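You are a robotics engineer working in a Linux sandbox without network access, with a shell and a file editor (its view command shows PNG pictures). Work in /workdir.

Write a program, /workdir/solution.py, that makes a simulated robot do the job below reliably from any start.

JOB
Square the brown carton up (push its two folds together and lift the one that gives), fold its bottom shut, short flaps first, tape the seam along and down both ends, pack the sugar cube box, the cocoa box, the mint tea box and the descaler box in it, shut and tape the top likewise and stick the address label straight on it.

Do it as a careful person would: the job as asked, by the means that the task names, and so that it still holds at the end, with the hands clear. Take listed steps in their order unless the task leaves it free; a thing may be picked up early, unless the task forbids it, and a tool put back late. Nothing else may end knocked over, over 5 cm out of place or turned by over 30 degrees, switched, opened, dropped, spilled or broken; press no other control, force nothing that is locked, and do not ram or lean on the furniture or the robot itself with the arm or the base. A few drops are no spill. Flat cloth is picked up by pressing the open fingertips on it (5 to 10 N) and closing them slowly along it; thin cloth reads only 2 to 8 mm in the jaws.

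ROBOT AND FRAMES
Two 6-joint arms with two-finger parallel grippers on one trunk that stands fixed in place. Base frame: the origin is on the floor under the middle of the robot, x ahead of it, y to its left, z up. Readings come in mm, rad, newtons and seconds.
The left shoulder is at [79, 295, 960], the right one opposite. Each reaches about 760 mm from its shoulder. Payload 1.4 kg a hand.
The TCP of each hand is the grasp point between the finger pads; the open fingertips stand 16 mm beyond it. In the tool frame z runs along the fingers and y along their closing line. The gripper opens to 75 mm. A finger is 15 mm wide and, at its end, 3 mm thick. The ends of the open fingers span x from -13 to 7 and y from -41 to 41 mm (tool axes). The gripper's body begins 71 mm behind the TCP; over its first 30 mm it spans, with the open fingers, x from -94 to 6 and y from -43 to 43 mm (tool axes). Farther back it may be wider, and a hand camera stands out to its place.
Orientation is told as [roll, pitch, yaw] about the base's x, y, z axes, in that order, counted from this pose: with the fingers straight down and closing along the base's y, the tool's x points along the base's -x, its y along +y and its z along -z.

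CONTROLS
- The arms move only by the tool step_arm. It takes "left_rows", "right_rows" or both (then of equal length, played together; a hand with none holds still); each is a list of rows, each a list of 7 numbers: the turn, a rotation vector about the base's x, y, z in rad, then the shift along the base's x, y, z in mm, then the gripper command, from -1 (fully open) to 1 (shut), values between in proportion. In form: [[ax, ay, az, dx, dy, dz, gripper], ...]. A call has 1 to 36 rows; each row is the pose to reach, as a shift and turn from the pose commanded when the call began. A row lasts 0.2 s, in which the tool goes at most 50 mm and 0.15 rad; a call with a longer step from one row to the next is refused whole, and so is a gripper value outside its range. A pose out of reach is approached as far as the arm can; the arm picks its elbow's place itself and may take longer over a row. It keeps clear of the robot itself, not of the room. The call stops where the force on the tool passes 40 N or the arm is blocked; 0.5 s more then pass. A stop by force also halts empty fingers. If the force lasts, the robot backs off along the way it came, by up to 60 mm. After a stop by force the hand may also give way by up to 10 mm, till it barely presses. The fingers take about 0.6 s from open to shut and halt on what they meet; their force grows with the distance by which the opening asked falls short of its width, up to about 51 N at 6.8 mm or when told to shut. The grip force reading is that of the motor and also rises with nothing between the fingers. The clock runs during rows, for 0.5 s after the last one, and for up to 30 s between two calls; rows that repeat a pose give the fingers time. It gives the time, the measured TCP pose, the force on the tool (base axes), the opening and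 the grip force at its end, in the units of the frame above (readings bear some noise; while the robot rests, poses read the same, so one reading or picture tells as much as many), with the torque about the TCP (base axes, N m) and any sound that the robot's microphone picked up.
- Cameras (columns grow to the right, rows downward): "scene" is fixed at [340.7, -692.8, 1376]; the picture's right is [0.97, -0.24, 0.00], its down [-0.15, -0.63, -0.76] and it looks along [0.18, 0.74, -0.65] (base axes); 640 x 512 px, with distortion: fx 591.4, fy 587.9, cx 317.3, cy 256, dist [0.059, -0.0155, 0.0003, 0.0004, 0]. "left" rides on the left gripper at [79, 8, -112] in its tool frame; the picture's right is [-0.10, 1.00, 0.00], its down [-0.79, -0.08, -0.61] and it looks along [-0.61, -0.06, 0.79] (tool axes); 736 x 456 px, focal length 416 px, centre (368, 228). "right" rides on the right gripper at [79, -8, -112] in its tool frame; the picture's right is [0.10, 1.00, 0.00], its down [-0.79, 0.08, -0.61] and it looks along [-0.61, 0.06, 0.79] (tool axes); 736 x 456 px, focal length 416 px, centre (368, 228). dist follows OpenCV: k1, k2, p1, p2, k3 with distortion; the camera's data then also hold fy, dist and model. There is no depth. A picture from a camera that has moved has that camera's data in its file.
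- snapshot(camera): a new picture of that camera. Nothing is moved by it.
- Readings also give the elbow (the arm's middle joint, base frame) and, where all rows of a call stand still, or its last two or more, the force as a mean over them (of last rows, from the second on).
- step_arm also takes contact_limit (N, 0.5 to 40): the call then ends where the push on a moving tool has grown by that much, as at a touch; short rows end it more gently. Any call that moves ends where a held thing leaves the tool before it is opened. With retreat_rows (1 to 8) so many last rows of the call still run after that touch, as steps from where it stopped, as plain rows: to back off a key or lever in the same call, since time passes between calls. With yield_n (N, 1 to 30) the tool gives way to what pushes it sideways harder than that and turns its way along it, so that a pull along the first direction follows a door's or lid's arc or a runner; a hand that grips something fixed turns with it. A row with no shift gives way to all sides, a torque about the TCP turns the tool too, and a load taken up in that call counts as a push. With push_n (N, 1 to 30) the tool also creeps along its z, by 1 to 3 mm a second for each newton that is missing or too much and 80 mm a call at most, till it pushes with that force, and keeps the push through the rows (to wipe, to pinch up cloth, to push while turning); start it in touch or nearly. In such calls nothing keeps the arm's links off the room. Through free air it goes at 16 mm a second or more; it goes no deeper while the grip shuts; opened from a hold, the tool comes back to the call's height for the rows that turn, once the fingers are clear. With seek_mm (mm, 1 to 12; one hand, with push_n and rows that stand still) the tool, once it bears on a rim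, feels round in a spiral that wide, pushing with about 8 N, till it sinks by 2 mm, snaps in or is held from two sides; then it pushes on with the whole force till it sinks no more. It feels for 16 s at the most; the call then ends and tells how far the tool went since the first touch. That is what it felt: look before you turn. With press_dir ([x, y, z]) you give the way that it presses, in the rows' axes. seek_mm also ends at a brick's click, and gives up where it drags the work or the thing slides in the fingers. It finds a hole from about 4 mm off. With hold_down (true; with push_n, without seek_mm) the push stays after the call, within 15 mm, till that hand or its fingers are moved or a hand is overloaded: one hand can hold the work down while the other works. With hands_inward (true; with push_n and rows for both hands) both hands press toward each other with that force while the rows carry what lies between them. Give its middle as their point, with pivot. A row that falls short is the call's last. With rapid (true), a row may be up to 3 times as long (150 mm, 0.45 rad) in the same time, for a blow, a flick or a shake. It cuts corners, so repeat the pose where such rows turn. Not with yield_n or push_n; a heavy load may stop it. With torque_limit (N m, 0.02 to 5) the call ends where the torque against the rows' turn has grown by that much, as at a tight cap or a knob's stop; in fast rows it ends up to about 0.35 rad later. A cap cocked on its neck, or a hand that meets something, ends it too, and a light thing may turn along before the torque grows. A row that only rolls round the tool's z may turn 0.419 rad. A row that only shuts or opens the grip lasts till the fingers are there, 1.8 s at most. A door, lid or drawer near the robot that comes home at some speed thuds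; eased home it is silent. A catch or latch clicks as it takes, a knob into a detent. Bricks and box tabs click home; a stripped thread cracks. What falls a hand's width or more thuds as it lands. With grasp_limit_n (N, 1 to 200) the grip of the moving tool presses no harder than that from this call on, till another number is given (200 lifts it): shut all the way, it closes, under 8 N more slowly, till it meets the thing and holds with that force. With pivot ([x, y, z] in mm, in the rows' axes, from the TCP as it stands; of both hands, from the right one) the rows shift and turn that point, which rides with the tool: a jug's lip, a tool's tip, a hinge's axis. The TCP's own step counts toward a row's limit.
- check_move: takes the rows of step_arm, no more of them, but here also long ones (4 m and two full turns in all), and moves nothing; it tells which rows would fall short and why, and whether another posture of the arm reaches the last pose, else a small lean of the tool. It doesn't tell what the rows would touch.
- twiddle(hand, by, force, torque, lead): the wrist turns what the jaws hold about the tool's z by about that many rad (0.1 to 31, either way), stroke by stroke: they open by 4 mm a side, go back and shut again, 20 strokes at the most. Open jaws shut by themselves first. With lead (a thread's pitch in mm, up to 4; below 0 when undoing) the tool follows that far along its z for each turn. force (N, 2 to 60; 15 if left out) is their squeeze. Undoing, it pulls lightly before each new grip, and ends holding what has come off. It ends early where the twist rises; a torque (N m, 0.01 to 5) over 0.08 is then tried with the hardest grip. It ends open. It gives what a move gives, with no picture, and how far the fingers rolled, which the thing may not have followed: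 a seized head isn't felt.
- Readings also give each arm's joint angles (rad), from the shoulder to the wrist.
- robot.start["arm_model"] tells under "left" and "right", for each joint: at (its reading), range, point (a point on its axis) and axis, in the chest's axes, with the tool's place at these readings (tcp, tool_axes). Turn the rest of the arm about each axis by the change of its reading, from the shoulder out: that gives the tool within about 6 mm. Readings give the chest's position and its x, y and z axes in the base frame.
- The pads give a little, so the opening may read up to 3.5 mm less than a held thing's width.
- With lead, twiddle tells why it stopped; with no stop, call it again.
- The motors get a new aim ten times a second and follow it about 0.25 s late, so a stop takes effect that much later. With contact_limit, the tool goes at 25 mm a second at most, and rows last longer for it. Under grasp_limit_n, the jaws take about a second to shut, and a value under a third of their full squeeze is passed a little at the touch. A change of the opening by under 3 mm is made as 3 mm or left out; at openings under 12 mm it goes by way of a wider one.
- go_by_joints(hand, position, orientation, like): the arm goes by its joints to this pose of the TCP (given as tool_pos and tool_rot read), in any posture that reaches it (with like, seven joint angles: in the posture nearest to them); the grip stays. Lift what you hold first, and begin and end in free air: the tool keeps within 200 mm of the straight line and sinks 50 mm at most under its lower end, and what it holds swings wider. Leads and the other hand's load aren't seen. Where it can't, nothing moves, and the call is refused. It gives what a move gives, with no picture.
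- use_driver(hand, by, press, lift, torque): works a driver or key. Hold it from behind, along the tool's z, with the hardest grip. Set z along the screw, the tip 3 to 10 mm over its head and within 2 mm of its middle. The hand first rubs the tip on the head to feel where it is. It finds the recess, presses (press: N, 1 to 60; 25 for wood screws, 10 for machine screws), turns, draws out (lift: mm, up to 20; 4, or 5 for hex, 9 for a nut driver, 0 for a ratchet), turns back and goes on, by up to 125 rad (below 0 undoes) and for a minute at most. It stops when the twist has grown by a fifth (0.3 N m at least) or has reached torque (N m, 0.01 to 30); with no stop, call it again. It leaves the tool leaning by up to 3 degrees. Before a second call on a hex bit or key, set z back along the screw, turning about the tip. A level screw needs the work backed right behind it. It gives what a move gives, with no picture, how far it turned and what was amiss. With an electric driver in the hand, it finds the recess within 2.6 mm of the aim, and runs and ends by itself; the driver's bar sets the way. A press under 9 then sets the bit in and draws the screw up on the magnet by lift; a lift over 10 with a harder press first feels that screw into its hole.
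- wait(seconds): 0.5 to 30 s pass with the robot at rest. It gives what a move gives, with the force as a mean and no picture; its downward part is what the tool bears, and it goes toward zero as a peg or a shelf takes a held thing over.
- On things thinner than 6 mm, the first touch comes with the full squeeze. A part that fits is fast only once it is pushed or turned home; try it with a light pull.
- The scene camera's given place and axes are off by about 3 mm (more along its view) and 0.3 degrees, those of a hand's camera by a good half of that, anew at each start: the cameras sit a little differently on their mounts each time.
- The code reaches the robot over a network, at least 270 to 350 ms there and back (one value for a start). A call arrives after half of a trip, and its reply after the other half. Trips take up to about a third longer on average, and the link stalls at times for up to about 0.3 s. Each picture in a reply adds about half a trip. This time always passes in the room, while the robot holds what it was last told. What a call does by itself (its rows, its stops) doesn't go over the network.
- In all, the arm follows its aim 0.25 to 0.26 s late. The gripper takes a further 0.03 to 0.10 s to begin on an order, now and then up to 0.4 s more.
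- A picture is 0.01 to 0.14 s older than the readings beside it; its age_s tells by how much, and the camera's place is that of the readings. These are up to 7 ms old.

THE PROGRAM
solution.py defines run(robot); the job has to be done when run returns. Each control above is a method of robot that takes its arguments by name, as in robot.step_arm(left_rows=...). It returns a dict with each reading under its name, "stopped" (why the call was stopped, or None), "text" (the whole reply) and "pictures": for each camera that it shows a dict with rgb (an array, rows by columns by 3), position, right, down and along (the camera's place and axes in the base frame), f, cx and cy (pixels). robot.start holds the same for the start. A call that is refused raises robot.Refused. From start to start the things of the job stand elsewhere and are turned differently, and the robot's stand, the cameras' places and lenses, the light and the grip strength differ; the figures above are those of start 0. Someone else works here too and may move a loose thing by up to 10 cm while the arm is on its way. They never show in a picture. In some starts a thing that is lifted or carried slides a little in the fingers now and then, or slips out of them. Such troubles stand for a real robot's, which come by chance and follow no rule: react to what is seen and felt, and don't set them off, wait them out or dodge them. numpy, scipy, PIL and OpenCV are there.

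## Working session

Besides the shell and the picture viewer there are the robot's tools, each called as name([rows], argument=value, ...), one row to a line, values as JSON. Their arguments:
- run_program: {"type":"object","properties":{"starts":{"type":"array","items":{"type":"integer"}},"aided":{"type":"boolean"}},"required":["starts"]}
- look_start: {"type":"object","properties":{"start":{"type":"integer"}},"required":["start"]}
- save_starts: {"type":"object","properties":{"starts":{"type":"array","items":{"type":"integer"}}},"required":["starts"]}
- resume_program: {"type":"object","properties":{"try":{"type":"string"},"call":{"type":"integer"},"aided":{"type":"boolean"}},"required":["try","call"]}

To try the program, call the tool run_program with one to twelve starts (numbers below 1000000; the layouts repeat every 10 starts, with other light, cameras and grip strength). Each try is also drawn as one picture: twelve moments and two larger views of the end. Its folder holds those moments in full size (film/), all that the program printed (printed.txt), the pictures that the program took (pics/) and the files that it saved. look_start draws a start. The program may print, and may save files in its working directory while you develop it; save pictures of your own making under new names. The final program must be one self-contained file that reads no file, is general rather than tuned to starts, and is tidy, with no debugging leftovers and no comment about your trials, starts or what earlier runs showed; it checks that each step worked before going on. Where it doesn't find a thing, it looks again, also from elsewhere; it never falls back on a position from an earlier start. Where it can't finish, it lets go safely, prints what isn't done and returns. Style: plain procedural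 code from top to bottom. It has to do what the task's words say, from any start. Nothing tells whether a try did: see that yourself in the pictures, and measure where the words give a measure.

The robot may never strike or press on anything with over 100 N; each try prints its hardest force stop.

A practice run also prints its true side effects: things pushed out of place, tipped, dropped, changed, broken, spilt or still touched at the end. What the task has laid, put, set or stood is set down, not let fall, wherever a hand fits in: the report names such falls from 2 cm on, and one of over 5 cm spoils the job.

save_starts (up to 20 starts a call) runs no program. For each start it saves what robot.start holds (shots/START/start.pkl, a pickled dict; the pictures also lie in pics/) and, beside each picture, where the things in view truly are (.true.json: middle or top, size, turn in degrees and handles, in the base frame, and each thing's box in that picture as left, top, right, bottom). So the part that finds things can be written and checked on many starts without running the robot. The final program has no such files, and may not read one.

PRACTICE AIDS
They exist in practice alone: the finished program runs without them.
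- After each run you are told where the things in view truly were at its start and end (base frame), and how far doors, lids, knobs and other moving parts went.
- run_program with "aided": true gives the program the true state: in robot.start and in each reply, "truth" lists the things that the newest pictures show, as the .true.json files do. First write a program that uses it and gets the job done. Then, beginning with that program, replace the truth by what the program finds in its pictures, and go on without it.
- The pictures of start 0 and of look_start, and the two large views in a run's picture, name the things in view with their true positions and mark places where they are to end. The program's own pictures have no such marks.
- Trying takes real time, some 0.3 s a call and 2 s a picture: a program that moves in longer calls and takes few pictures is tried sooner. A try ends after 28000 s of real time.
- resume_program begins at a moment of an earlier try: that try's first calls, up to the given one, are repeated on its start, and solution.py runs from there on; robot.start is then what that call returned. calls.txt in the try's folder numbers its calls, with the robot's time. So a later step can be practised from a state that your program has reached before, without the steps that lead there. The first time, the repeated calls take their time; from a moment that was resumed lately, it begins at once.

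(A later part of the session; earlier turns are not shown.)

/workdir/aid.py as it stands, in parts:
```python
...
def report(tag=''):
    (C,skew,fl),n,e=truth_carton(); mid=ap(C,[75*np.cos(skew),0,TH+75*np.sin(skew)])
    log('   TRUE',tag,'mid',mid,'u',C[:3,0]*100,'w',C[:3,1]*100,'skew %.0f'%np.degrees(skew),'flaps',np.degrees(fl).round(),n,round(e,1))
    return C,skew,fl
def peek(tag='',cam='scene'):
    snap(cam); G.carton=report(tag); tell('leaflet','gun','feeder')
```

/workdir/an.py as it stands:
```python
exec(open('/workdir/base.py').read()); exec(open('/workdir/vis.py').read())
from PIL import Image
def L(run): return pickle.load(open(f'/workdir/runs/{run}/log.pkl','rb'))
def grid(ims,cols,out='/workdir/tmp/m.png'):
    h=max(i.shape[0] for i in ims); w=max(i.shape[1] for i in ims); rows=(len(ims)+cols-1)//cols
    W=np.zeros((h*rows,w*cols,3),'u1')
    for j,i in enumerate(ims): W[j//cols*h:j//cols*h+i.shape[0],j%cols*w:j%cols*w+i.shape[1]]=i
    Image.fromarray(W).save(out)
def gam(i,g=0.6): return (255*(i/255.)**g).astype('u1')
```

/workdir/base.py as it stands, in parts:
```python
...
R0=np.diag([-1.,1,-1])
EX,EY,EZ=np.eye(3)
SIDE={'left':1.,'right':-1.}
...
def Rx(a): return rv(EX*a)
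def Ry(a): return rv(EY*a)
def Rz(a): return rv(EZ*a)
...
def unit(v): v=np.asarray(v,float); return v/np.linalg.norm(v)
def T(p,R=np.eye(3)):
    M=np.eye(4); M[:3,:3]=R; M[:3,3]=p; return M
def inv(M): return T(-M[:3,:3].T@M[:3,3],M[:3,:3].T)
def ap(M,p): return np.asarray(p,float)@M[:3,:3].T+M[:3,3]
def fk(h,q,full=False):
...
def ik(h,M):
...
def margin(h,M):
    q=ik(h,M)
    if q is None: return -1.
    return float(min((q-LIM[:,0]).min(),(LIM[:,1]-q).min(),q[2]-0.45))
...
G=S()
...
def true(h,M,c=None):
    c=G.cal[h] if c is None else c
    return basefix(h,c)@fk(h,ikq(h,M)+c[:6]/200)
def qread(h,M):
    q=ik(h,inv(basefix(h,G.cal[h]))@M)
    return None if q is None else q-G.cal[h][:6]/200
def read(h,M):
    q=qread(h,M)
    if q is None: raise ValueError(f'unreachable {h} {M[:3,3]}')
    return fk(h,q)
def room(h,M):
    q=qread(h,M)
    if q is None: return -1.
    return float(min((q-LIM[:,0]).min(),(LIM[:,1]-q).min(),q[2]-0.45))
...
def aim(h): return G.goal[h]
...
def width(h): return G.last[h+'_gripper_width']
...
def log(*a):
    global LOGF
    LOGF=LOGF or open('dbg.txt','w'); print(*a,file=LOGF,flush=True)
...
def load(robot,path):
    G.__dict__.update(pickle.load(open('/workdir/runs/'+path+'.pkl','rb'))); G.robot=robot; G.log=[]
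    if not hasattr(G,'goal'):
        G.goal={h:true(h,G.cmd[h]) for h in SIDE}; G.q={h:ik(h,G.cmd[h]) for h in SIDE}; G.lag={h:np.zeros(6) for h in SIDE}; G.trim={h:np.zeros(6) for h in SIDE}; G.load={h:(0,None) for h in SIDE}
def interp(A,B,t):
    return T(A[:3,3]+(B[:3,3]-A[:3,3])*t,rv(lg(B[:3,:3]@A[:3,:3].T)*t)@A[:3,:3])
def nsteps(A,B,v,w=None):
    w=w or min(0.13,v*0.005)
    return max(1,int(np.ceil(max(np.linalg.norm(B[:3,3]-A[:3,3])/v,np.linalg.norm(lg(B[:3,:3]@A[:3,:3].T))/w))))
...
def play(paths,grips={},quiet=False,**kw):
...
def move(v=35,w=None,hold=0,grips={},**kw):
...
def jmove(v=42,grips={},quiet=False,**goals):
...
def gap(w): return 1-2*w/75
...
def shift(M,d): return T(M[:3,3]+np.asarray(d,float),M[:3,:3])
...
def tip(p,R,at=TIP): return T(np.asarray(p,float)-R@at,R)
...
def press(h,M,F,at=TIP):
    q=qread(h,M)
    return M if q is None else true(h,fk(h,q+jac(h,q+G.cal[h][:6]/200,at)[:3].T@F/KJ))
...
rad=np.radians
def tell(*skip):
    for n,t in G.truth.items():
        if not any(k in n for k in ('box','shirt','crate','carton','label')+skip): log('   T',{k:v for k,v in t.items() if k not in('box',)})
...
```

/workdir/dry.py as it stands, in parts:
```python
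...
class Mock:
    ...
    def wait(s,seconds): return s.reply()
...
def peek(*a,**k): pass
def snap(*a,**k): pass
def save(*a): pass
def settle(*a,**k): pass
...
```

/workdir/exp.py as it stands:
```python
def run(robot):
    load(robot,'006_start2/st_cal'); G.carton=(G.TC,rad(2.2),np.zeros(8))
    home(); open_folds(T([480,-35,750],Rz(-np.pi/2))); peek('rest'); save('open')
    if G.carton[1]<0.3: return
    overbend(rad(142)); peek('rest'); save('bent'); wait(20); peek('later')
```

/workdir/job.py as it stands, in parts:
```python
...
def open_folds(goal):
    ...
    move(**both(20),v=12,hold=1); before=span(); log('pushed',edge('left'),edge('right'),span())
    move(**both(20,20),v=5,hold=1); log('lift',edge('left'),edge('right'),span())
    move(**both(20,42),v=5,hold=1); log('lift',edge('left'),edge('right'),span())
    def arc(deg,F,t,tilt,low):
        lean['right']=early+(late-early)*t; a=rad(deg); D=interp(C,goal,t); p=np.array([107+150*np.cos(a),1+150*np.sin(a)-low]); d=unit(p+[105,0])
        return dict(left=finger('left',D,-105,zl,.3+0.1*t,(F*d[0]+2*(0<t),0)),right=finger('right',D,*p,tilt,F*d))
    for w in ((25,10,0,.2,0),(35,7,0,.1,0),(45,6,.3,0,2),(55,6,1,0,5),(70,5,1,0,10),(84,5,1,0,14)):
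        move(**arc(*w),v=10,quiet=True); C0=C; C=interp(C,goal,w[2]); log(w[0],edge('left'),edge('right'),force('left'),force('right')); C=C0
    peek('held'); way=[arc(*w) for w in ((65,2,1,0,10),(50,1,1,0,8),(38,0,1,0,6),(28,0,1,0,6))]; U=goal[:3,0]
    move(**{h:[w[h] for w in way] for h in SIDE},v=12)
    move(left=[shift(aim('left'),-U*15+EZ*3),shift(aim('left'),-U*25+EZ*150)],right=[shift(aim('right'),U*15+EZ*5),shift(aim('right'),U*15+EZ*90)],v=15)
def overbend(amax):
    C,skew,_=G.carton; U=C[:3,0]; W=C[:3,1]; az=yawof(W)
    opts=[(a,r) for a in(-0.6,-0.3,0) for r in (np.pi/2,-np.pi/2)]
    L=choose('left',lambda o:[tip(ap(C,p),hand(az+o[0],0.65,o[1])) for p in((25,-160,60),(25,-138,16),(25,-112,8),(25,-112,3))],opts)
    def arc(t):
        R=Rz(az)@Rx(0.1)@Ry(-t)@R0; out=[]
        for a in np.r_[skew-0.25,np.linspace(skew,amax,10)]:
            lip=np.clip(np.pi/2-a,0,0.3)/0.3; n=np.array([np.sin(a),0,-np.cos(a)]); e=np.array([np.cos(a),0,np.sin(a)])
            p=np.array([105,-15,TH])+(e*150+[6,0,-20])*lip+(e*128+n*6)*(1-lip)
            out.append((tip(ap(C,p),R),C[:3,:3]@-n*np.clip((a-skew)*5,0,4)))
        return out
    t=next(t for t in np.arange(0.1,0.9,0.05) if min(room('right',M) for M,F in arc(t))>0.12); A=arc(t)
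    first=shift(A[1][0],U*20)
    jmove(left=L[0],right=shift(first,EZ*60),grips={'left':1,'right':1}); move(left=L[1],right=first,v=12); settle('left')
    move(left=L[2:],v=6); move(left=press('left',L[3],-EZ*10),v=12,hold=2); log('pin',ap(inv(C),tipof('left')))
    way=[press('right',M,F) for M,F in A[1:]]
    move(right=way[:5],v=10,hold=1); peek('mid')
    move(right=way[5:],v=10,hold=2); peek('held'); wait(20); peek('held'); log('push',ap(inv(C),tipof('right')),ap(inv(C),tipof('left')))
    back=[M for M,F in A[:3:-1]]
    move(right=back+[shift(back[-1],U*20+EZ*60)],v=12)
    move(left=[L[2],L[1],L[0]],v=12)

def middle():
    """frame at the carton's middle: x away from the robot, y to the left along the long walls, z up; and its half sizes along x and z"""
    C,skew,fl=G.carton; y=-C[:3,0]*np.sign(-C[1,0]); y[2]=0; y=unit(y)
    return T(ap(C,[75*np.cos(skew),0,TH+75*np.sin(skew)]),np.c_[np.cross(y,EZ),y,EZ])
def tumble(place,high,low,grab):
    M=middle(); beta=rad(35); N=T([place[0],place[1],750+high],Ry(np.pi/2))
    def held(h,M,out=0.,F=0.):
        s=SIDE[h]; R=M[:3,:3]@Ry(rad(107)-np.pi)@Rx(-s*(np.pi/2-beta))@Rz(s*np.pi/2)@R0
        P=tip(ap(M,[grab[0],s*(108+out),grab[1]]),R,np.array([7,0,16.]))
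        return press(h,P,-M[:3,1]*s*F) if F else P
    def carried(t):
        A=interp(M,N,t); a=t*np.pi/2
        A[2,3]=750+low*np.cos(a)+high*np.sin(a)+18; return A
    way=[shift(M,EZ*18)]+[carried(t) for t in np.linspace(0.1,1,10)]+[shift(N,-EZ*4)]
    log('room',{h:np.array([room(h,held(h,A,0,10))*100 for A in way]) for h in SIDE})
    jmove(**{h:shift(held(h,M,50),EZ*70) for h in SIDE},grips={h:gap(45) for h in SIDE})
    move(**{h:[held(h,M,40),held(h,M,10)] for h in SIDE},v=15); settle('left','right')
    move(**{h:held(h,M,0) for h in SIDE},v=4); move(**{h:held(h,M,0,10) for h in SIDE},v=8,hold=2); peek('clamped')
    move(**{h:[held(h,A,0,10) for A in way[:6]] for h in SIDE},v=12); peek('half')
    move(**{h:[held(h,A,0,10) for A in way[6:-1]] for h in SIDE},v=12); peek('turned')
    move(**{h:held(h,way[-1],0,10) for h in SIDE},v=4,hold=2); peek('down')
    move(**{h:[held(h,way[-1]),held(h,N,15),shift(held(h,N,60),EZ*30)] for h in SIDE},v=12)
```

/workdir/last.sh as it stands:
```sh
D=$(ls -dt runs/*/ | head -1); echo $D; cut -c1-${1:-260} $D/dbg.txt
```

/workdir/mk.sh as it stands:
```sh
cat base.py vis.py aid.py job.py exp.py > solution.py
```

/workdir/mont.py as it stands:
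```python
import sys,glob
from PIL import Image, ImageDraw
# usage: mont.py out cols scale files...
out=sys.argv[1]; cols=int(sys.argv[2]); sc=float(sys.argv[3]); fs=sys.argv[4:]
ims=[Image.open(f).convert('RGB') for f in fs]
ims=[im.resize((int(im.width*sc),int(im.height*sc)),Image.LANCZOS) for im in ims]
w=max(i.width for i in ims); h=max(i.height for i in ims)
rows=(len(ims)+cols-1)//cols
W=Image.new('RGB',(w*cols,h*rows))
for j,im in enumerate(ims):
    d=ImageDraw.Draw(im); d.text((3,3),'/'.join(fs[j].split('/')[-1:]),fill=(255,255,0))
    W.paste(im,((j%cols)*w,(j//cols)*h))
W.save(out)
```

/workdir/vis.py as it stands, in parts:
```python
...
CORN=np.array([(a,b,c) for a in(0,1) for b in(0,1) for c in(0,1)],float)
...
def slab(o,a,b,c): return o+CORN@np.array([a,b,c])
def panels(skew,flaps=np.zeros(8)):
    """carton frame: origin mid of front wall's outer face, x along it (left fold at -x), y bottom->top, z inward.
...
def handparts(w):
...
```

```bash
cd /workdir && sh last.sh 200 | grep -v "^#5\|settled"
```

```text
runs/030_start2/
#49 t=91.6 L [ 383.8  202.3 1001.1] e=[ 0.7 -1.3  0.7] r=[-0.6 -0.4  0.2] F=[-0.1  0.8 -0.7] w=75.0/0.1; R [ 377.  -190.8  998.5] e=[-3.   2.5 -2.5] r=[0.1 0.4 0.8] F=[-2.7 -2.2 -1.1] w=75.0/0.1; 
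table [-116.8   -1.2] [264.6  -3.2]
touch [-104.5   -0.4] [249.1   5.8] 353.6775389489879
pushed [-99.1   1.5] [244.1   6.8] 343.22629806726155
lift [-99.    1.6] [243.2  22.5] 342.75865032281473
#60 t=110.7 L [453.3 154.  765.6] e=[  6.1  84.3 -26. ] r=[17.6  0.2  3.7] F=[ 1.9 19.1  1. ] w=0.0/41.4; R [ 453.1 -198.7  811.1] e=[  9.8 -81.7 -19.3] r=[-17.2  -2.2  -2.3] F=[ -0.1 -18.    1. ] w=0
lift [-98.9   1.5] [238.   46.7] 339.8628105512967
25 [-103.     1.1] [234.   64.6] [ 4.4  7.  -2. ] [ 0.  -8.6 -1.2]
35 [-104.2    0.5] [220.7  88.2] [-0.6  5.6  0.3] [ 2.5 -6.1  1.1]
45 [-100.6    0.3] [211.1 103.2] [-5.6  8.  -0.1] [-6.1 -7.6  0.2]
55 [-102.     0.7] [190.8 121. ] [-7.1  9.   0.4] [ 7.6 -3.   4.4]
70 [-103.     0.8] [155.9 140. ] [-2.   4.5  0.1] [-6.2 -4.8  2.6]
84 [-103.1    0.7] [114.1 149.5] [-2.9  4.5  0.9] [-6.2 -4.9  4.7]
   TRUE held mid [476.7 -44.  829.5] u [  -1.3 -100.    -1.3] w [100.   -1.3   0. ] skew 87 flaps [ 0. -0.  0.  0.  0. -0.  0.  0.] 12 0.6
#68 t=125.1 L [476.5  78.4 763.4] e=[-0.8  9.3 -5.7] r=[1.7 0.5 0.2] F=[0.5 0.9 2.1] w=0.0/42.3; R [ 476.5 -279.   834.9] e=[ 1.1 -1.3  3.9] r=[-0.5 -0.5 -0.1] F=[-0.7  0.6  1.4] w=0.0/38.4; 
#69 t=128.3 L [477.5  95.9 913.2] e=[ 0.1  1.8 -5.9] r=[0.5 0.9 0.3] F=[-1.9 -0.3 -3.5] w=0.0/41.6; R [ 475.3 -292.6  919.4] e=[-0.1  0.1 -1.6] r=[-0.   0.  -0.1] F=[-5.6  0.5 -2.2] w=0.0/38.0; 
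   TRUE rest mid [ 476.9 -105.9  786.1] u [  -0.8 -100.    -0.3] w [100.   -0.8  -0.1] skew 25 flaps [ 0. -0.  0.  0.  0. -0.  0.  0.] 9 0.6
#71 t=131.6 L [308.8 -57.7 819.7] e=[ 1.2  1.2 -4.1] r=[0.8 0.2 0.5] F=[ 4.8 -4.3 -3.5] w=0.0/41.3; R [ 455.3 -305.9  872.5] e=[-0.5  0.2 -0.7] r=[-0.2  0.3 -0. ] F=[4.7 0.6 0.2] w=0.0/38.7; 
#72 t=133.7 L [330.9 -59.4 779.2] e=[ 1.3 -0.4 -0.6] r=[0.2 0.3 0.3] F=[-3.   3.1  2.8] w=0.0/41.7; R [ 456.6 -305.7  816.3] e=[0.9 0.4 3. ] r=[ 0.1 -0.6  0. ] F=[0.9 1.2 0.6] w=0.0/38.8; 
#73 t=135.7 L [356.1 -59.8 766.1] e=[ 0.5 -0.6 -0.6] r=[0.2 0.1 0.1] F=[-2.4  2.   2.5] w=0.0/41.4; 
#74 t=138.3 L [350.3 -54.4 758.8] e=[ 33.8 -44.3  45.4] r=[-10.5  -7.4   0.4] F=[-0.1 -1.4 11.4] w=0.0/41.3; 
pin [  20.1 -117.6   -5.3]
#75 t=143.3 R [ 458.6 -160.6  902.9] e=[0.4 0.3 2.6] r=[ 0.2 -0.2 -0.1] F=[-5.5 -1.1 -1.2] w=0.0/38.7; 
   TRUE mid mid [504.5 -89.6 793.5] u [   2.4 -100.     0.2] w [100.    2.4  -0. ] skew 32 flaps [-0. -0.  0.  2.  0. -0.  0.  0.] 11 0.6
#77 t=148.2 R [456.3 -34.4 850.4] e=[0.3 1.3 5.5] r=[ 0.5 -0.6  0.2] F=[-3.8 -2.6  0.3] w=0.0/38.8; 
   TRUE held mid [504.5 -89.6 793.5] u [   2.4 -100.     0.1] w [100.    2.4   0. ] skew 32 flaps [-0. -0.  0.  2.  0. -0.  0.  0.] 10 0.7
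   TRUE held mid [504.5 -89.6 793.5] u [   2.4 -100.     0.1] w [100.    2.4   0. ] skew 32 flaps [-0. -0.  0.  2.  0. -0.  0.  0.] 10 0.7
push [ -6.9 -16.4  83.3] [  20.1 -117.7   -5.4]
#81 t=176.0 R [ 455.9 -235.7  940.2] e=[-0.5  0.3 -4.1] r=[-0.4  0.2 -0.1] F=[-1.9  1.  -2.8] w=0.0/38.8; 
#82 t=180.1 L [308.8 -58.1 820.4] e=[ 1.2  0.8 -3.4] r=[ 0.4 -0.2  0.3] F=[ 2.  -1.9 -2.8] w=0.0/41.8; 
   TRUE rest mid [504.5 -89.6 793.1] u [   2.3 -100.    -0.2] w [100.    2.3   0. ] skew 32 flaps [-0. -0.  0.  2.  0. -0.  0.  0.] 11 0.6
   TRUE later mid [504.5 -89.6 793.1] u [   2.3 -100.    -0.2] w [100.    2.3   0. ] skew 32 flaps [-0. -0.  0.  2.  0. -0.  0.  0.] 11 0.6
```

```bash
cd /workdir && cat >> vis.py <<'E'
from scipy.spatial import ConvexHull
from functools import lru_cache
def handall(w):
    return handparts(w)+[slab(np.array([62,-24,-132.]),EX*36,EY*48,EZ*36),np.array([(x,y,z+dz) for x,z in((-12,-190),(70,-125)) for y in(-6,6) for dz in(-8,8)],float),slab(np.array([-84,-45,-290.]),EX*80,EY*90,EZ*90)]
@lru_cache(None)
def planes(w): return [np.unique(ConvexHull(X).equations.round(4),axis=0) for X in handall(w)]
def cloud(B,step=12.):
    out=[]
    for b in B:
        e=[b[4]-b[0],b[2]-b[0],b[1]-b[0]]; g=np.meshgrid(*[np.linspace(0,1,int(np.linalg.norm(v)/step)+2) if np.linalg.norm(v)>5 else [0.5] for v in e])
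        out.append(b[0]+np.stack([x.ravel() for x in g],1)@np.array(e))
    return np.concatenate(out)
def clearance(M,w,P,skip=0.):
    Q=ap(inv(M),P); Q=Q[(Q[:,2]<16-skip if skip else Q[:,2]<80)&(abs(Q[:,1])<140)]
    return min((Q@E[:,:3].T+E[:,3]).max(1).min() for E in planes(round(w))) if len(Q) else 99.
def lowest(M,w): return min(ap(M,X)[:,2].min() for X in handall(w)[1:3]+handall(w)[4:])
E
python3 - <<'E'
exec(open('/workdir/an.py').read())
def hand(az,tilt,roll=0.): return Rz(az)@Ry(-tilt)@Rz(roll)@R0
C=T([500,-50,750],Rz(-np.pi/2))
Ps=[cloud(ap(C,np.delete(panels(rad(s)),[0,4,8],0))) for s in (22,50,90,135)]
for u in (20,45):
 for az in (0,-.3):
  for t in (.65,.8,.95):
    o=[]
    for r in (np.pi/2,-np.pi/2):
        M=tip(ap(C,[u,-112,3]),hand(az,t,r)); o+=[np.array([clearance(M,0,P) for P in Ps]),round(lowest(M,0)-750),round(margin('left',M),2)]
    print(u,az,t,*o,fk('left',ik('left',M),True)[1][2])
E
```

```text
20 0 0.65 [ 2.   6.6 29.3  6.1] 41 -0.39 [ 5.3 15.8  7.1  6.1] 41 0.97 [266.1 -89.1 967.8]
20 0 0.8 [ 8.2 14.1 33.6 12.9] 29 -0.37 [10.3 28.7 15.  11.7] 29 0.83 [244.2 -83.9 947.6]
20 0 0.95 [12.8 20.6 33.6 21.2] 17 -0.33 [16.7 31.3 22.7 15.7] 17 0.7 [225.2 -77.9 923.6]
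20 -0.3 0.65 [-5.7 -5.2 23.9 -8. ] 41 -0.01 [ 3.1 11.1 16.6  4.2] 41 1.11 [253.1 -45.4 963. ]
20 -0.3 0.8 [-1.7 -1.4 24.6  3.4] 29 0.01 [ 5.9 22.8 16.6 14.5] 29 1.0 [231.1 -32.  940. ]
20 -0.3 0.95 [ 2.6  5.9 24.6 16.8] 17 0.06 [12.6 29.6 22.6 23. ] 17 0.9 [212.3 -19.4 912.7]
45 0 0.65 [ 5.3  6.6 29.3  6.1] 41 -0.42 [ 5.9 15.8  7.1 -0.1] 41 0.86 [ 267.  -114.7  968.2]
45 0 0.8 [11.7 14.1 39.9  9.8] 29 -0.41 [14.6 20.  15.   5.3] 29 0.82 [ 245.3 -109.7  948.1]
45 0 0.95 [16.7 20.6 49.4 15.6] 17 -0.37 [20.2 21.4 22.7  9.4] 17 0.69 [ 226.5 -103.8  924.3]
45 -0.3 0.65 [-4.  -9.3 24.3 -7.7] 41 -0.05 [ 4.3 12.5 18.5  4.1] 41 1.09 [254.3 -70.6 963.3]
45 -0.3 0.8 [-0.6 -1.3 30.4  5.1] 29 -0.02 [10.1 23.4 28.3  9.2] 29 0.98 [232.5 -57.2 940.6]
45 -0.3 0.95 [ 6.9  3.8 39.3 16.5] 17 0.03 [16.9 33.  33.9 17.2] 17 0.88 [213.8 -44.5 913.4]
```

```bash
cd /workdir && python3 - <<'E'
s=open('job.py').read()
a=s.index("    opts=[(a,r)"); b=s.index("    def arc(t):")
s=s[:a]+"    L=[tip(ap(C,p),hand(az-0.3,0.85,-np.pi/2)) for p in((30,-165,55),(30,-135,14),(30,-112,8),(30,-112,3))]\n"+s[b:]
s=s.replace("-EZ*10","-EZ*9").replace("(28,0,1,0,6))]","(32,0,1,0,3))]")
open('job.py','w').write(s)
E
sed -i 's/T(\[480,-35/T([495,-35/' exp.py; sh mk.sh; python3 dry.py
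```

```text
dry ok, calls 65 worst (0.19639019625866116, 'right', 64, array([ 0. ,  0.8,  1. ,  1.3,  1.6, -0. ]))
```

resume_program(try="006_start2", call=48, aided=true)

```text
start 2: the program ran to its end; ended at 212 s after 44 calls; force stops 0; side effects: none; picture: runs/031_start2/film.png
truly, at the start (base frame, mm): brown carton middle [455.0, 44.0, 752.0], turned -90.0 degrees; sugar cube box middle [360.0, 244.0, 768.0], turned 0.0 degrees; brown carton inside top [410.0, 44.0, 828.0], turned -90.0 degrees; cocoa box middle [360.0, 344.0, 770.0], turned 0.0 degrees; mint tea box middle [485.0, 244.0, 770.0], turned 0.0 degrees; descaler box middle [485.0, 344.0, 765.0], turned 0.0 degrees; address label middle [614.0, 269.0, 825.0], turned -90.0 degrees; brown carton front bottom flap middle [366.0, 44.0, 752.0], turned to 0.0 degrees (shut 90.0, open 0.0); brown carton left bottom flap middle [370.0, 74.0, 758.0], turned to 0.0 degrees (shut 90.0, open 0.0); brown carton back bottom flap middle [366.0, -106.0, 761.0], turned to 0.0 degrees (shut 90.0, open 0.0); brown carton right bottom flap middle [370.0, -136.0, 754.0], turned to -0.0 degrees (shut 90.0, open 0.0); brown carton left wall middle [455.0, 74.0, 758.0], turned to 2.0 degrees (shut 90.0, open 0.0); brown carton back wall middle [455.0, -106.0, 761.0], turned to 178.0 degrees (shut 90.0, open 0.0); brown carton right wall middle [455.0, -136.0, 754.0], turned to 2.0 degrees (shut 90.0, open 0.0); brown carton left top flap middle [540.0, 74.0, 758.0], turned to 0.0 degrees (shut 90.0, open 0.0); brown carton front top flap middle [544.0, 44.0, 752.0], turned to 0.0 degrees (shut 90.0, open 0.0)
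truly, at the end (base frame, mm): brown carton middle [428.0, -23.0, 752.0], turned -68.0 degrees; brown carton inside top [387.0, -40.0, 828.0], turned -68.0 degrees; mint tea box middle [485.0, 244.0, 770.0], turned 0.0 degrees; descaler box middle [485.0, 344.0, 765.0], turned 0.0 degrees; address label middle [614.0, 269.0, 825.0], turned -90.0 degrees; brown carton left bottom flap middle [338.0, -28.0, 759.0], turned to 0.4 degrees (shut 90.0, open 0.0); brown carton front bottom flap middle [346.0, -57.0, 752.0], turned to -0.0 degrees (shut 90.0, open 0.0); brown carton left wall middle [417.0, 5.0, 760.0], turned to 3.0 degrees (shut 90.0, open 0.0); brown carton back bottom flap middle [403.0, -195.0, 764.0], turned to -1.1 degrees (shut 90.0, open 0.0); brown carton back wall middle [485.0, -161.0, 763.0], turned to 177.0 degrees (shut 90.0, open 0.0); brown carton right bottom flap middle [418.0, -222.0, 756.0], turned to 1.0 degrees (shut 90.0, open 0.0); brown carton right wall middle [497.0, -190.0, 756.0], turned to 3.0 degrees (shut 90.0, open 0.0); brown carton left top flap middle [495.0, 37.0, 760.0], turned to 0.0 degrees (shut 90.0, open 0.0); red tape gun middle [483.0, -333.0, 779.0], turned -3.0 degrees; brown carton front top flap middle [510.0, 11.0, 752.0], turned to 0.0 degrees (shut 90.0, open 0.0); brown carton right top flap middle [575.0, -157.0, 756.0], turned to -0.0 degrees (shut 90.0, open 0.0)
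truly, parts that move: brown carton front bottom flap turns from 90 (shut) to 0 (open) degrees: 0 at the start, -0.4 to 0.5 on the way, -0 at the end; brown carton left bottom flap turns from 90 (shut) to 0 (open) degrees: 0 at the start, 0 to 0.8 on the way, 0.4 at the end; brown carton back bottom flap turns from 90 (shut) to 0 (open) degrees: 0 at the start, -3.3 to 0 on the way, -1.1 at the end; brown carton right bottom flap turns from 90 (shut) to 0 (open) degrees: -0 at the start, -0 to 3.5 on the way, 1 at the end; brown carton left wall turns from 90 (shut) to 0 (open) degrees: 2 at the start, 2 to 84.9 on the way, 3 at the end; brown carton back wall turns from 90 (shut) to 0 (open) degrees: 178 at the start, 95.1 to 178 on the way, 177 at the end; brown carton right wall turns from 90 (shut) to 0 (open) degrees: 2 at the start, 2 to 84.9 on the way, 3 at the end; brown carton left top flap turns from 90 (shut) to 0 (open) degrees: 0 at the start, 0 to 0 on the way, 0 at the end
SAVED open call 74
SAVED bent call 90
```

```bash
cd /workdir && sh last.sh 200 | grep -v "^#[56]\|settled" | tail -22
```

```text
55 [-104.     0.9] [194.1 116.6] [-7.9  8.9 -0.8] [ 0.4 -4.9  2.6]
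70 [-104.6    0.6] [158.4 138.6] [-1.9  4.5 -1.9] [-1.8 -4.2  3. ]
84 [-104.7    0.4] [116.6 149.4] [-1.2  4.6 -0.1] [-5.8 -4.4  5.2]
   TRUE held mid [490.  -44.5 829.5] u [ -4.6 -99.9  -1.2] w [99.9 -4.6 -0. ] skew 85 flaps [ 0. -0.  0.  0.  0. -0.  0.  0.] 12 0.3
#72 t=130.3 L [494.5  80.2 763.7] e=[ 2.3 11.3 -5.4] r=[1.6 0.  0.3] F=[2.9 1.5 1.7] w=0.0/41.1; R [ 488.6 -273.8  846.5] e=[-1.  -1.3  3.6] r=[-0.8 -0.5 -0. ] F=[1.4 0.9 2.1] w=0.0/39.2; 
#73 t=133.5 L [493.2  95.4 913.4] e=[ 1.   1.5 -5.6] r=[0.3 0.  0.1] F=[-3.4 -0.3 -1.9] w=0.0/41.8; R [ 487.5 -288.1  928.2] e=[-2.1 -0.6 -4.7] r=[-0.3  0.3  0.2] F=[-3.3  0.4 -2. ] w=0.0/38.1; 
   TRUE rest mid [ 489.9 -100.7  792.1] u [  -2.9 -100.    -0.4] w [100.   -2.9  -0. ] skew 31 flaps [ 0. -0.  0.  0.  0. -0.  0.  0.] 9 0.6
#75 t=139.3 L [317.5 -53.2 813.8] e=[ 1.9  1.5 -2.7] r=[ 0.3 -0.1  0.1] F=[ 1.4 -6.4 -3.4] w=0.0/41.5; R [ 462.5 -297.1  883.5] e=[-2.1  0.1 -1.7] r=[-0.5  0.2  0. ] F=[5.5 0.7 0.5] w=0.0/38.7; 
#76 t=141.1 L [349.6 -61.  785.2] e=[ 4.  -5.6  9.7] r=[-1.3 -1.4  0.1] F=[-2.9  2.9  4.8] w=0.0/40.9; R [ 463.2 -297.   826.7] e=[-1.5  0.2  1.6] r=[-0.2 -0.4  0.4] F=[ 0.3 -0.1  1.5] w=0.0/38.8; 
#80 t=146.6 L [373.6 -63.7 782.2] e=[ 5.  -7.7 17.8] r=[-1.4 -2.9  0.5] F=[-5.6  4.5 12.8] w=0.0/41.8; 
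#81 t=148.8 L [371.6 -63.2 777.6] e=[ 28.6 -35.1  58.4] r=[ -8.  -11.    1.7] F=[-3.5  0.8 19.4] w=0.0/41.4; 
pin [  37.3 -108.3   16.8]
#82 t=153.7 R [ 468.9 -150.   903.4] e=[-1.2  0.   2.3] r=[-0.1 -0.3  0.1] F=[-4.7 -1.4 -1.2] w=0.0/38.8; 
   TRUE mid mid [ 491.8 -109.4  781.2] u [ 40.8 -90.3  13.8] w [91.1 41.2  0.1] skew 2 flaps [-0.  2. -2.  1.  0. -0.  0.  0.] 12 0.8
#84 t=158.3 R [469.7 -33.3 847.5] e=[-0.5 -0.3  3.1] r=[-0.2 -0.4  0. ] F=[-5.5 -3.4 -0.1] w=0.0/38.4; 
   TRUE held mid [ 492.5 -108.8  780.5] u [ 41.2 -90.1  13.4] w [90.9 41.6 -0. ] skew 2 flaps [-0.  2. -2.  1.  0. -0.  0.  0.] 11 0.6
   TRUE held mid [ 493.5 -107.6  779.7] u [ 41.9 -89.8  13.2] w [90.6 42.3  0.1] skew 2 flaps [-0.  4. -3.  1.  0. -0.  0.  0.] 11 0.7
push [ -5.7 -17.6  80.7] [  36.  -107.2   15.6]
#88 t=186.2 R [ 466.3 -223.9  944.8] e=[-0.5  1.3 -3.1] r=[-0.3  0.1  0.1] F=[-2.8 -0.6 -2.8] w=0.0/38.8; 
#89 t=189.6 L [310.2 -37.6 794. ] e=[ -5.4  17.  -22.5] r=[4.6 2.7 0.3] F=[ 1.5 -4.1 -3.2] w=0.0/42.1; 
   TRUE rest mid [456.6 -92.3 757.7] u [ 38.1 -92.4  -0.2] w [92.4 38.1  0.2] skew 3 flaps [-0.  1. -1.  0.  0. -0.  0.  0.] 11 0.6
   TRUE later mid [456.6 -92.3 757.7] u [ 38.1 -92.4  -0.2] w [92.4 38.1  0.2] skew 3 flaps [-0.  1. -1.  0.  0. -0.  0.  0.] 11 0.6
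```

```bash
cd /workdir && ls runs/031_start2/film runs/031_start2/pics; python3 mont.py tmp/m.png 3 0.6 $(ls runs/031_start2/film/*.png | sed -n 7,12p)
```

```text
runs/031_start2/film:
00_86s.png
01_97s.png
02_109s.png
03_116s.png
04_126s.png
05_134s.png
06_149s.png
07_159s.png
08_180s.png
09_190s.png
10_211s.png
11_212s.png

runs/031_start2/pics:
092_scene.json
092_scene.png
096_scene.json
096_scene.png
107_scene.json
107_scene.png
109_scene.json
109_scene.png
112_scene.json
112_scene.png
116_scene.json
116_scene.png
119_scene.json
119_scene.png
```

View /workdir/tmp/m.png

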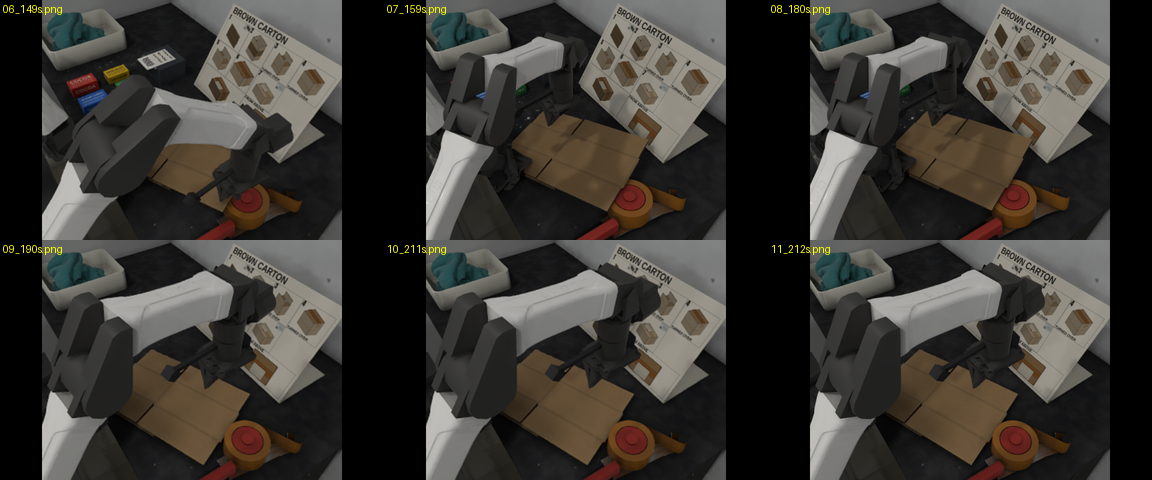

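```bash
cd /workdir && cat >> vis.py <<'E'
HANDBALLS=np.array([(-3,0,0,12),(-22,0,-42,36),(-44,0,-85,62),(-44,0,-150,38),(-44,0,-205,42),(80,0,-114,28),(30,0,-158,14)],float)
def balls(h,q,w):
    M,J=fk(h,q,True); B=HANDBALLS.copy(); B[:2,3]+=w/2
    links=[np.r_[a+(b-a)*t,r] for a,b,r,n in((J[0],J[1],38,4),(J[1],J[2],38,5),(J[2],J[3],42,1)) for t in np.linspace(0,1,n+1)[1:]]
    return np.r_[np.c_[ap(M,B[:,:3]),B[:,3]],links]
def apart(A,B): return (np.linalg.norm(A[:,None,:3]-B[None,:,:3],axis=2)-A[:,None,3]-B[None,:,3]).min()
def block(M,size): return ap(M,(CORN-0.5)*size)
def obstacles(*without):
    B=[block(*t) for n,t in G.things.items() if n not in without]
    if 'carton' not in without: B+=list(ap(G.carton[0],panels(*G.carton[1:])))
    return cloud(B)
def free(h,q,w,P,load=None):
    M=true(h,fk(h,q)); B=balls(h,q,w)[7:]
    d=min(clearance(M,w,P),lowest(M,w)-750,apart(B,np.c_[P[::5],np.zeros(len(P[::5]))]))
    if load is not None:
        L=np.c_[ap(M,load[:,:3]),load[:,3]]; d=min(d,apart(L,np.c_[P[::2],np.zeros(len(P[::2]))]),(L[:,2]-L[:,3]).min()-745)
    return d
def travel(grips={},without=(),**goals):
    P=obstacles(*without); w={h:max(width(h),(1-grips.get(h,1))*37.5) for h in SIDE}
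    def score(way):
        worst=99.
        for a,b in zip(way,way[1:]):
            n=int(max(abs(b[h]-a[h]).max() for h in SIDE)/0.07)+2
            for t in np.linspace(0,1,n+1)[1:]:
                q={h:a[h]+(b[h]-a[h])*t for h in SIDE}
                worst=min(worst,apart(*[balls(h,q[h],w[h]) for h in SIDE])-5,*[free(h,q[h],w[h],P,G.bulk[h]) for h in goals])
                if worst<best[0]: return worst
        return worst
    def raised(Ms,dz):
        out=dict(G.q)
        for h,M in Ms.items():
            q=qread(h,M)
            if dz:
                opts=[shift(M,EZ*dz)]+[shift(M,EZ*dz*k+unit(np.r_[[60,300*SIDE[h]]-M[:2,3],0])*r) for k,r in((1,50),(0.8,100),(0.5,50))]
                q=next((qread(h,N) for N in opts if room(h,N)>0.05),HOMEQ)
            out[h]=q
        return out
    for h,M in goals.items(): assert room(h,M)>0,(h,qread(h,M))
    now={h:aim(h) for h in goals}; best=(-999,None); ends=raised(goals,0); homeq={**G.q,**{h:HOMEQ for h in goals}}
    need=min(25,0.9*score([ends,ends]),0.9*score([dict(G.q)]*2))
    vias=[[]]+[[raised(now,a)]*(a>0)+[raised(goals,b)]*(b>0) for a,b in((0,70),(70,0),(70,70),(0,140),(70,140),(140,70),(140,140),(200,200))]+[[raised(now,a),homeq,raised(goals,a)] for a in(70,160)]
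    for k,via in enumerate(vias):
        way=[dict(G.q)]+via+[ends]; s=score(way)
        if s>best[0]: best=(s,way,k)
        if s>=need: break
    log('travel',list(goals),'via',best[2],'clear %.0f need %.0f'%(best[0],need)); paths={h:[] for h in goals}
    for a,b in zip(best[1],best[1][1:]):
        n=2
        while True:
            Q={h:[true(h,fk(h,a[h]+(b[h]-a[h])*i/n)) for i in range(n+1)] for h in goals}
            if max(nsteps(x,y,42,0.13) for p in Q.values() for x,y in zip(p,p[1:]))==1: break
            n+=1+n//6
        for h in goals: paths[h]+=Q[h][1:]
    return play(paths,grips,True)
G.things={}; G.bulk={h:None for h in SIDE}
E
python3 - <<'E'
s=open('/workdir/aid.py').read()
s=s.replace("snap(cam); G.carton=report(tag); tell('leaflet','gun','feeder')","""snap(cam); G.carton=report(tag); tell('leaflet','gun','feeder'); note(G.truth.values())
def note(ts):
    for t in ts:
        n=t['name']
        if not n.startswith('brown carton') or 'leaflet' in n:
            if 'size' in t and 'centre' in t and 'leaflet' not in n: G.things[n]=(T(t['centre'],Rz(rad(t.get('yaw',0)))),np.array(t['size'],float))""")
open('/workdir/aid.py','w').write(s)
s=open('/workdir/job.py').read()
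s=s.replace("jmove(","travel(")
open('/workdir/job.py','w').write(s)
import json,glob
for f in glob.glob('/workdir/shots/2/pics/*.true.json')+glob.glob('/workdir/runs/031_start2/pics/096*.json'):
    d=json.load(open(f)); d=d if isinstance(d,list) else d.get('things',d.get('truth',[]))
    for t in d:
        if not t['name'].startswith('brown'): print({k:v for k,v in t.items() if k!='box'})
E
cat > exp.py <<'E'
def run(robot):
    load(robot,'031_start2/st_open'); peek()
    overbend(rad(142)); peek('rest'); save('bent'); wait(20); peek('later')
E
sh mk.sh; python3 dry.py; grep travel tmp/dry/dbg.txt
```

```text
{'name': 'sugar cube box', 'centre': [360.0, 244.0, 768.0], 'size': [88.0, 52.0, 36.0], 'yaw': 0.0, 'tilt': 0, 'foot_top_z': [750.0, 786.0]}
{'name': 'cocoa box', 'centre': [360.0, 344.0, 770.0], 'size': [90.0, 50.0, 40.0], 'yaw': 0.0, 'tilt': 0, 'foot_top_z': [750.0, 790.0]}
{'name': 'mint tea box', 'centre': [485.0, 244.0, 770.0], 'size': [75.0, 54.0, 40.0], 'yaw': 0.0, 'tilt': 0, 'foot_top_z': [750.0, 790.0]}
{'name': 'descaler box', 'centre': [485.0, 344.0, 765.0], 'size': [80.0, 46.0, 30.0], 'yaw': 0.0, 'tilt': 0, 'foot_top_z': [750.0, 780.0]}
{'name': 'address label', 'centre': [614.0, 269.0, 825.0], 'size': [76.0, 114.0, 0.0], 'yaw': -90.0, 'tilt': 0, 'foot_top_z': [824.0, 826.0]}
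{'name': 'sugar cube box', 'centre': [360.0, 244.0, 768.0], 'size': [88.0, 52.0, 36.0], 'yaw': 0.0, 'tilt': 0, 'foot_top_z': [750.0, 786.0]}
{'name': 'cocoa box', 'centre': [360.0, 344.0, 770.0], 'size': [90.0, 50.0, 40.0], 'yaw': 0.0, 'tilt': 0, 'foot_top_z': [750.0, 790.0]}
{'name': 'mint tea box', 'centre': [485.0, 244.0, 770.0], 'size': [75.0, 54.0, 40.0], 'yaw': 0.0, 'tilt': 0, 'foot_top_z': [750.0, 790.0]}
{'name': 'descaler box', 'centre': [485.0, 344.0, 765.0], 'size': [80.0, 46.0, 30.0], 'yaw': 0.0, 'tilt': 0, 'foot_top_z': [750.0, 780.0]}
{'name': 'address label', 'centre': [614.0, 269.0, 825.0], 'size': [76.0, 114.0, 0.0], 'yaw': -90.0, 'tilt': 0, 'foot_top_z': [824.0, 826.0]}
{'name': 'sugar cube box', 'centre': [360.0, 244.0, 768.0], 'size': [88.0, 52.0, 36.0], 'yaw': 0.0, 'tilt': 0, 'foot_top_z': [750.0, 786.0]}
{'name': 'cocoa box', 'centre': [360.0, 344.0, 770.0], 'size': [90.0, 50.0, 40.0], 'yaw': 0.0, 'tilt': 0, 'foot_top_z': [750.0, 790.0]}
{'name': 'mint tea box', 'centre': [485.0, 244.0, 770.0], 'size': [75.0, 54.0, 40.0], 'yaw': 0.0, 'tilt': 0, 'foot_top_z': [750.0, 790.0]}
{'name': 'descaler box', 'centre': [485.0, 344.0, 765.0], 'size': [80.0, 46.0, 30.0], 'yaw': 0.0, 'tilt': 0, 'foot_top_z': [750.0, 780.0]}
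{'name': 'address label', 'centre': [614.0, 269.0, 825.0], 'size': [76.0, 114.0, 0.0], 'yaw': -90.0, 'tilt': 0, 'foot_top_z': [824.0, 826.0]}
dry ok, calls 84 worst (0.047133431749777355, 'right', 74, array([ 0. ,  0.5,  1. ,  1.5,  1.6, -0. ]))
travel ['left', 'right'] via 3 clear 25 need 25
```

resume_program(try="031_start2", call=74, aided=true)

```text
start 2: the program ran to its end; ended at 213 s after 19 calls; force stops 0; side effects: none; picture: runs/032_start2/film.png
truly, at the start (base frame, mm): brown carton middle [455.0, 44.0, 752.0], turned -90.0 degrees; sugar cube box middle [360.0, 244.0, 768.0], turned 0.0 degrees; brown carton inside top [410.0, 44.0, 828.0], turned -90.0 degrees; cocoa box middle [360.0, 344.0, 770.0], turned 0.0 degrees; mint tea box middle [485.0, 244.0, 770.0], turned 0.0 degrees; descaler box middle [485.0, 344.0, 765.0], turned 0.0 degrees; address label middle [614.0, 269.0, 825.0], turned -90.0 degrees; brown carton front bottom flap middle [366.0, 44.0, 752.0], turned to 0.0 degrees (shut 90.0, open 0.0); brown carton left bottom flap middle [370.0, 74.0, 758.0], turned to 0.0 degrees (shut 90.0, open 0.0); brown carton back bottom flap middle [366.0, -106.0, 761.0], turned to 0.0 degrees (shut 90.0, open 0.0); brown carton right bottom flap middle [370.0, -136.0, 754.0], turned to -0.0 degrees (shut 90.0, open 0.0); brown carton left wall middle [455.0, 74.0, 758.0], turned to 2.0 degrees (shut 90.0, open 0.0); brown carton back wall middle [455.0, -106.0, 761.0], turned to 178.0 degrees (shut 90.0, open 0.0); brown carton right wall middle [455.0, -136.0, 754.0], turned to 2.0 degrees (shut 90.0, open 0.0); brown carton left top flap middle [540.0, 74.0, 758.0], turned to 0.0 degrees (shut 90.0, open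 0.0); brown carton front top flap middle [544.0, 44.0, 752.0], turned to 0.0 degrees (shut 90.0, open 0.0)
truly, at the end (base frame, mm): brown carton middle [492.0, -35.0, 752.0], turned -92.0 degrees; brown carton inside top [447.0, -34.0, 829.0], turned -92.0 degrees; mint tea box middle [485.0, 244.0, 770.0], turned 0.0 degrees; descaler box middle [485.0, 344.0, 765.0], turned 0.0 degrees; address label middle [614.0, 269.0, 825.0], turned -90.0 degrees; brown carton front bottom flap middle [403.0, -33.0, 752.0], turned to -0.0 degrees (shut 90.0, open 0.0); brown carton right bottom flap middle [404.0, -137.0, 829.0], turned to -0.0 degrees (shut 90.0, open 0.0); brown carton back bottom flap middle [403.0, -27.0, 905.0], turned to 0.0 degrees (shut 90.0, open 0.0); brown carton right wall middle [489.0, -139.0, 829.0], turned to 92.4 degrees (shut 90.0, open 0.0); brown carton left bottom flap middle [410.0, 77.0, 829.0], turned to -0.0 degrees (shut 90.0, open 0.0); brown carton right top flap middle [574.0, -141.0, 828.0], turned to -0.0 degrees (shut 90.0, open 0.0); brown carton back wall middle [492.0, -29.0, 905.0], turned to 87.6 degrees (shut 90.0, open 0.0); red tape gun middle [479.0, -331.0, 779.0], turned 0.0 degrees; brown carton left wall middle [495.0, 75.0, 829.0], turned to 92.4 degrees (shut 90.0, open 0.0); brown carton back top flap middle [581.0, -31.0, 905.0], turned to 0.0 degrees (shut 90.0, open 0.0); brown carton front top flap middle [581.0, -38.0, 752.0], turned to 0.0 degrees (shut 90.0, open 0.0)
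truly, parts that move: brown carton front bottom flap turns from 90 (shut) to 0 (open) degrees: 0 at the start, 0 to 0 on the way, -0 at the end; brown carton left bottom flap turns from 90 (shut) to 0 (open) degrees: 0 at the start, 0 to 0 on the way, -0 at the end; brown carton back bottom flap turns from 90 (shut) to 0 (open) degrees: 0 at the start, 0 to 0 on the way, 0 at the end; brown carton right bottom flap turns from 90 (shut) to 0 (open) degrees: -0 at the start, -0 to -0 on the way, -0 at the end; brown carton left wall turns from 90 (shut) to 0 (open) degrees: 2 at the start, 2 to 135 on the way, 92.4 at the end; brown carton back wall turns from 90 (shut) to 0 (open) degrees: 178 at the start, 45 to 178 on the way, 87.6 at the end; brown carton right wall turns from 90 (shut) to 0 (open) degrees: 2 at the start, 2 to 135 on the way, 92.4 at the end; brown carton left top flap turns from 90 (shut) to 0 (open) degrees: 0 at the start, 0 to 0 on the way, 0 at the end
SAVED bent call 91
```

```bash
cd /workdir && sh last.sh 200 | grep -v "settled" | tail -22
```

```text
runs/032_start2/
   TRUE  mid [ 489.9 -100.7  792.1] u [  -2.9 -100.    -0.4] w [100.   -2.9  -0. ] skew 31 flaps [ 0. -0.  0.  0.  0. -0.  0.  0.] 9 0.6
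travel ['left', 'right'] via 3 clear 25 need 25
#77 t=142.8 L [347.2 -54.8 776.8] e=[1.6 0.6 1.3] r=[-0.  -0.2  0.1] F=[-2.5  3.4  2.8] w=0.0/41.7; R [ 463.7 -295.8  826.9] e=[-1.   1.4  1.7] r=[-0.2 -0.2  0.4] F=[ 0.2 -0.4  2.5] w=0.0/38.9; 
#81 t=148.3 L [369.3 -53.2 765.4] e=[0.7 2.8 0.9] r=[0.2 0.  0.3] F=[-0.4  1.4  2.9] w=0.0/41.6; 
#82 t=150.5 L [366.5 -53.  760.5] e=[ 23.5 -24.9  41.3] r=[-6.4 -7.8  1.4] F=[ 0.2 -0.3 10.2] w=0.0/41.4; 
pin [  27.  -114.3   -1.1]
#83 t=155.4 R [ 465.3 -159.6  903.5] e=[-4.7 -9.6  2.4] r=[-1.5  0.5 -0.1] F=[-6.1 -3.9 -0.8] w=0.0/38.0; 
   TRUE mid mid [491.7 -44.  828.3] u [  -2.9 -100.     0.2] w [100.   -2.9   0.1] skew 84 flaps [-0. -0.  0.  0.  0. -0.  0.  0.] 11 0.7
#85 t=160.1 R [470.5 -45.1 863.4] e=[  0.2 -12.1  19. ] r=[-1.1 -1.  -0.1] F=[-7.8 -7.6  4.6] w=0.0/38.7; 
   TRUE held mid [493.3  17.1 806.5] u [  -2.8 -100.     0.3] w [100.   -2.8   0. ] skew 135 flaps [-0. -0.  0.  0.  0. -0.  0.  0.] 11 0.6
   TRUE held mid [493.4  17.5 806.5] u [  -2.8 -100.     0.3] w [100.   -2.8  -0. ] skew 135 flaps [-0. -0.  0.  0.  0. -0.  0.  0.] 11 0.7
push [  7.2 -16.2  97. ] [  26.5 -114.1   -1.2]
#89 t=187.9 R [ 466.1 -224.7  946. ] e=[-0.6  0.5 -1.8] r=[-0.1 -0.1  0.2] F=[-3.5 -0.2 -2.5] w=0.0/38.9; 
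#90 t=191.3 L [316.  -51.4 814.1] e=[ 0.4  3.3 -2.4] r=[ 0.4 -0.   0.5] F=[ 1.1 -3.6 -3.4] w=0.0/41.4; 
   TRUE rest mid [492.  -32.2 828.6] u [  -2.7 -100.    -0.1] w [100.   -2.7  -0.1] skew 92 flaps [-0. -0.  0. -0.  0. -0.  0.  0.] 11 0.6
   TRUE later mid [492.  -32.2 828.6] u [  -2.7 -100.    -0.1] w [100.   -2.7  -0.1] skew 92 flaps [-0. -0.  0. -0.  0. -0.  0.  0.] 11 0.6
```

```bash
cd /workdir && cat > exp.py <<'E'
def run(robot):
    load(robot,'032_start2/st_bent'); peek()
    tumble((450,-35),127,78,(0,30)); peek('rest'); save('stand')
E
sh mk.sh; python3 dry.py; grep -A1 "travel\|room" tmp/dry/dbg.txt | cut -c1-200
```

```text
MARGIN right -0.13604503782698996 [-0.2  1.1  1.   1.7  0.7  1.2]
dry ok, calls 100 worst (-0.14305577918151835, 'right', 99, array([-0.2,  1.1,  1. ,  1.7,  0.7,  1.2]))
room {'left': array([34.3, 41.5, 39.2, 37.1, 35.3, 33.7, 32.5, 31.5, 30.9, 30.7, 30.8, 30.7]), 'right': array([48.8, 48.7, 48.7, 48.8, 49.1, 49.4, 49.9, 50.5, 45.3, 27.5, 11.1, 17. ])}
travel ['left', 'right'] via 10 clear 12 need 25
#92 t=0 L [ 502.1  135.  1067.5] e=[  8.7  -8.  137.8] r=[11.5 -1.8  2.9] F=[0 0 0] w=0.0/0; R [ 492.7 -186.1 1062.8] e=[  8.7  21.  133.2] r=[-11.   -0.8  -1.7] F=[0 0 0] w=0.0/0; ['']
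```

```bash
cd /workdir && python3 - <<'E'
s=open('job.py').read()
a=s.index("def tumble")
s=s[:a]+'''def tumble(place,high,low,grab):
    M=middle(); N=T([place[0],place[1],750+high],Ry(np.pi/2))
    def held(h,M,out=0.,F=0.,back=0.):
        s=SIDE[h]; R=M[:3,:3]@Ry(psi-back-np.pi)@Rx(-s*(np.pi/2-beta))@Rz(s*np.pi/2)@R0
        P=tip(ap(M,[grab[0],s*(108+out),grab[1]]),R,np.array([7,0,16.]))
        return press(h,P,-M[:3,1]*s*F) if F else P
    def carried(t):
        A=interp(M,N,t); a=t*np.pi/2
        A[2,3]=750+low*np.cos(a)+high*np.sin(a)+18; return A
    way=[shift(M,EZ*18)]+[carried(t) for t in np.linspace(0.1,1,10)]+[shift(N,-EZ*4)]; best=-9
    for psi in rad([95,100,105,110]):
        for beta in rad([30,35,40]):
            m=min(room(h,P) for h in SIDE for P in [held(h,A,0,10) for A in way[::2]+way[-2:]]+[held(h,M,40),held(h,M),held(h,N,15)])
            if m>best: best,keep=m,(psi,beta)
    psi,beta=keep; log('tumble',np.degrees(keep),best)
    travel(**{h:held(h,M,35) for h in SIDE},grips={h:gap(45) for h in SIDE})
    move(**{h:held(h,M,10) for h in SIDE},v=15); settle('left','right')
    move(**{h:held(h,M,0) for h in SIDE},v=4); move(**{h:held(h,M,0,10) for h in SIDE},v=8,hold=2); peek('clamped')
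    move(**{h:[held(h,A,0,10) for A in way[:6]] for h in SIDE},v=12); peek('half')
    move(**{h:[held(h,A,0,10) for A in way[6:-1]] for h in SIDE},v=12); peek('turned')
    move(**{h:held(h,way[-1],0,10) for h in SIDE},v=4,hold=2); peek('down')
    move(**{h:[held(h,way[-1]),held(h,N,15),held(h,N,45,0,0.5)] for h in SIDE},v=12)
'''
open('job.py','w').write(s)
E
sed -i 's/(450,-35)/(435,-35)/' exp.py; sh mk.sh; python3 dry.py; grep  "travel\|tumble" tmp/dry/dbg.txt | cut -c1-200
```

```text
dry ok, calls 100 worst (0.20677230618157938, 'right', 91, array([0.2, 0.6, 1.1, 1.3, 1.5, 0.1]))
tumble [105.  30.] 0.21708904203611223
travel ['left', 'right'] via 7 clear -5 need -5
```

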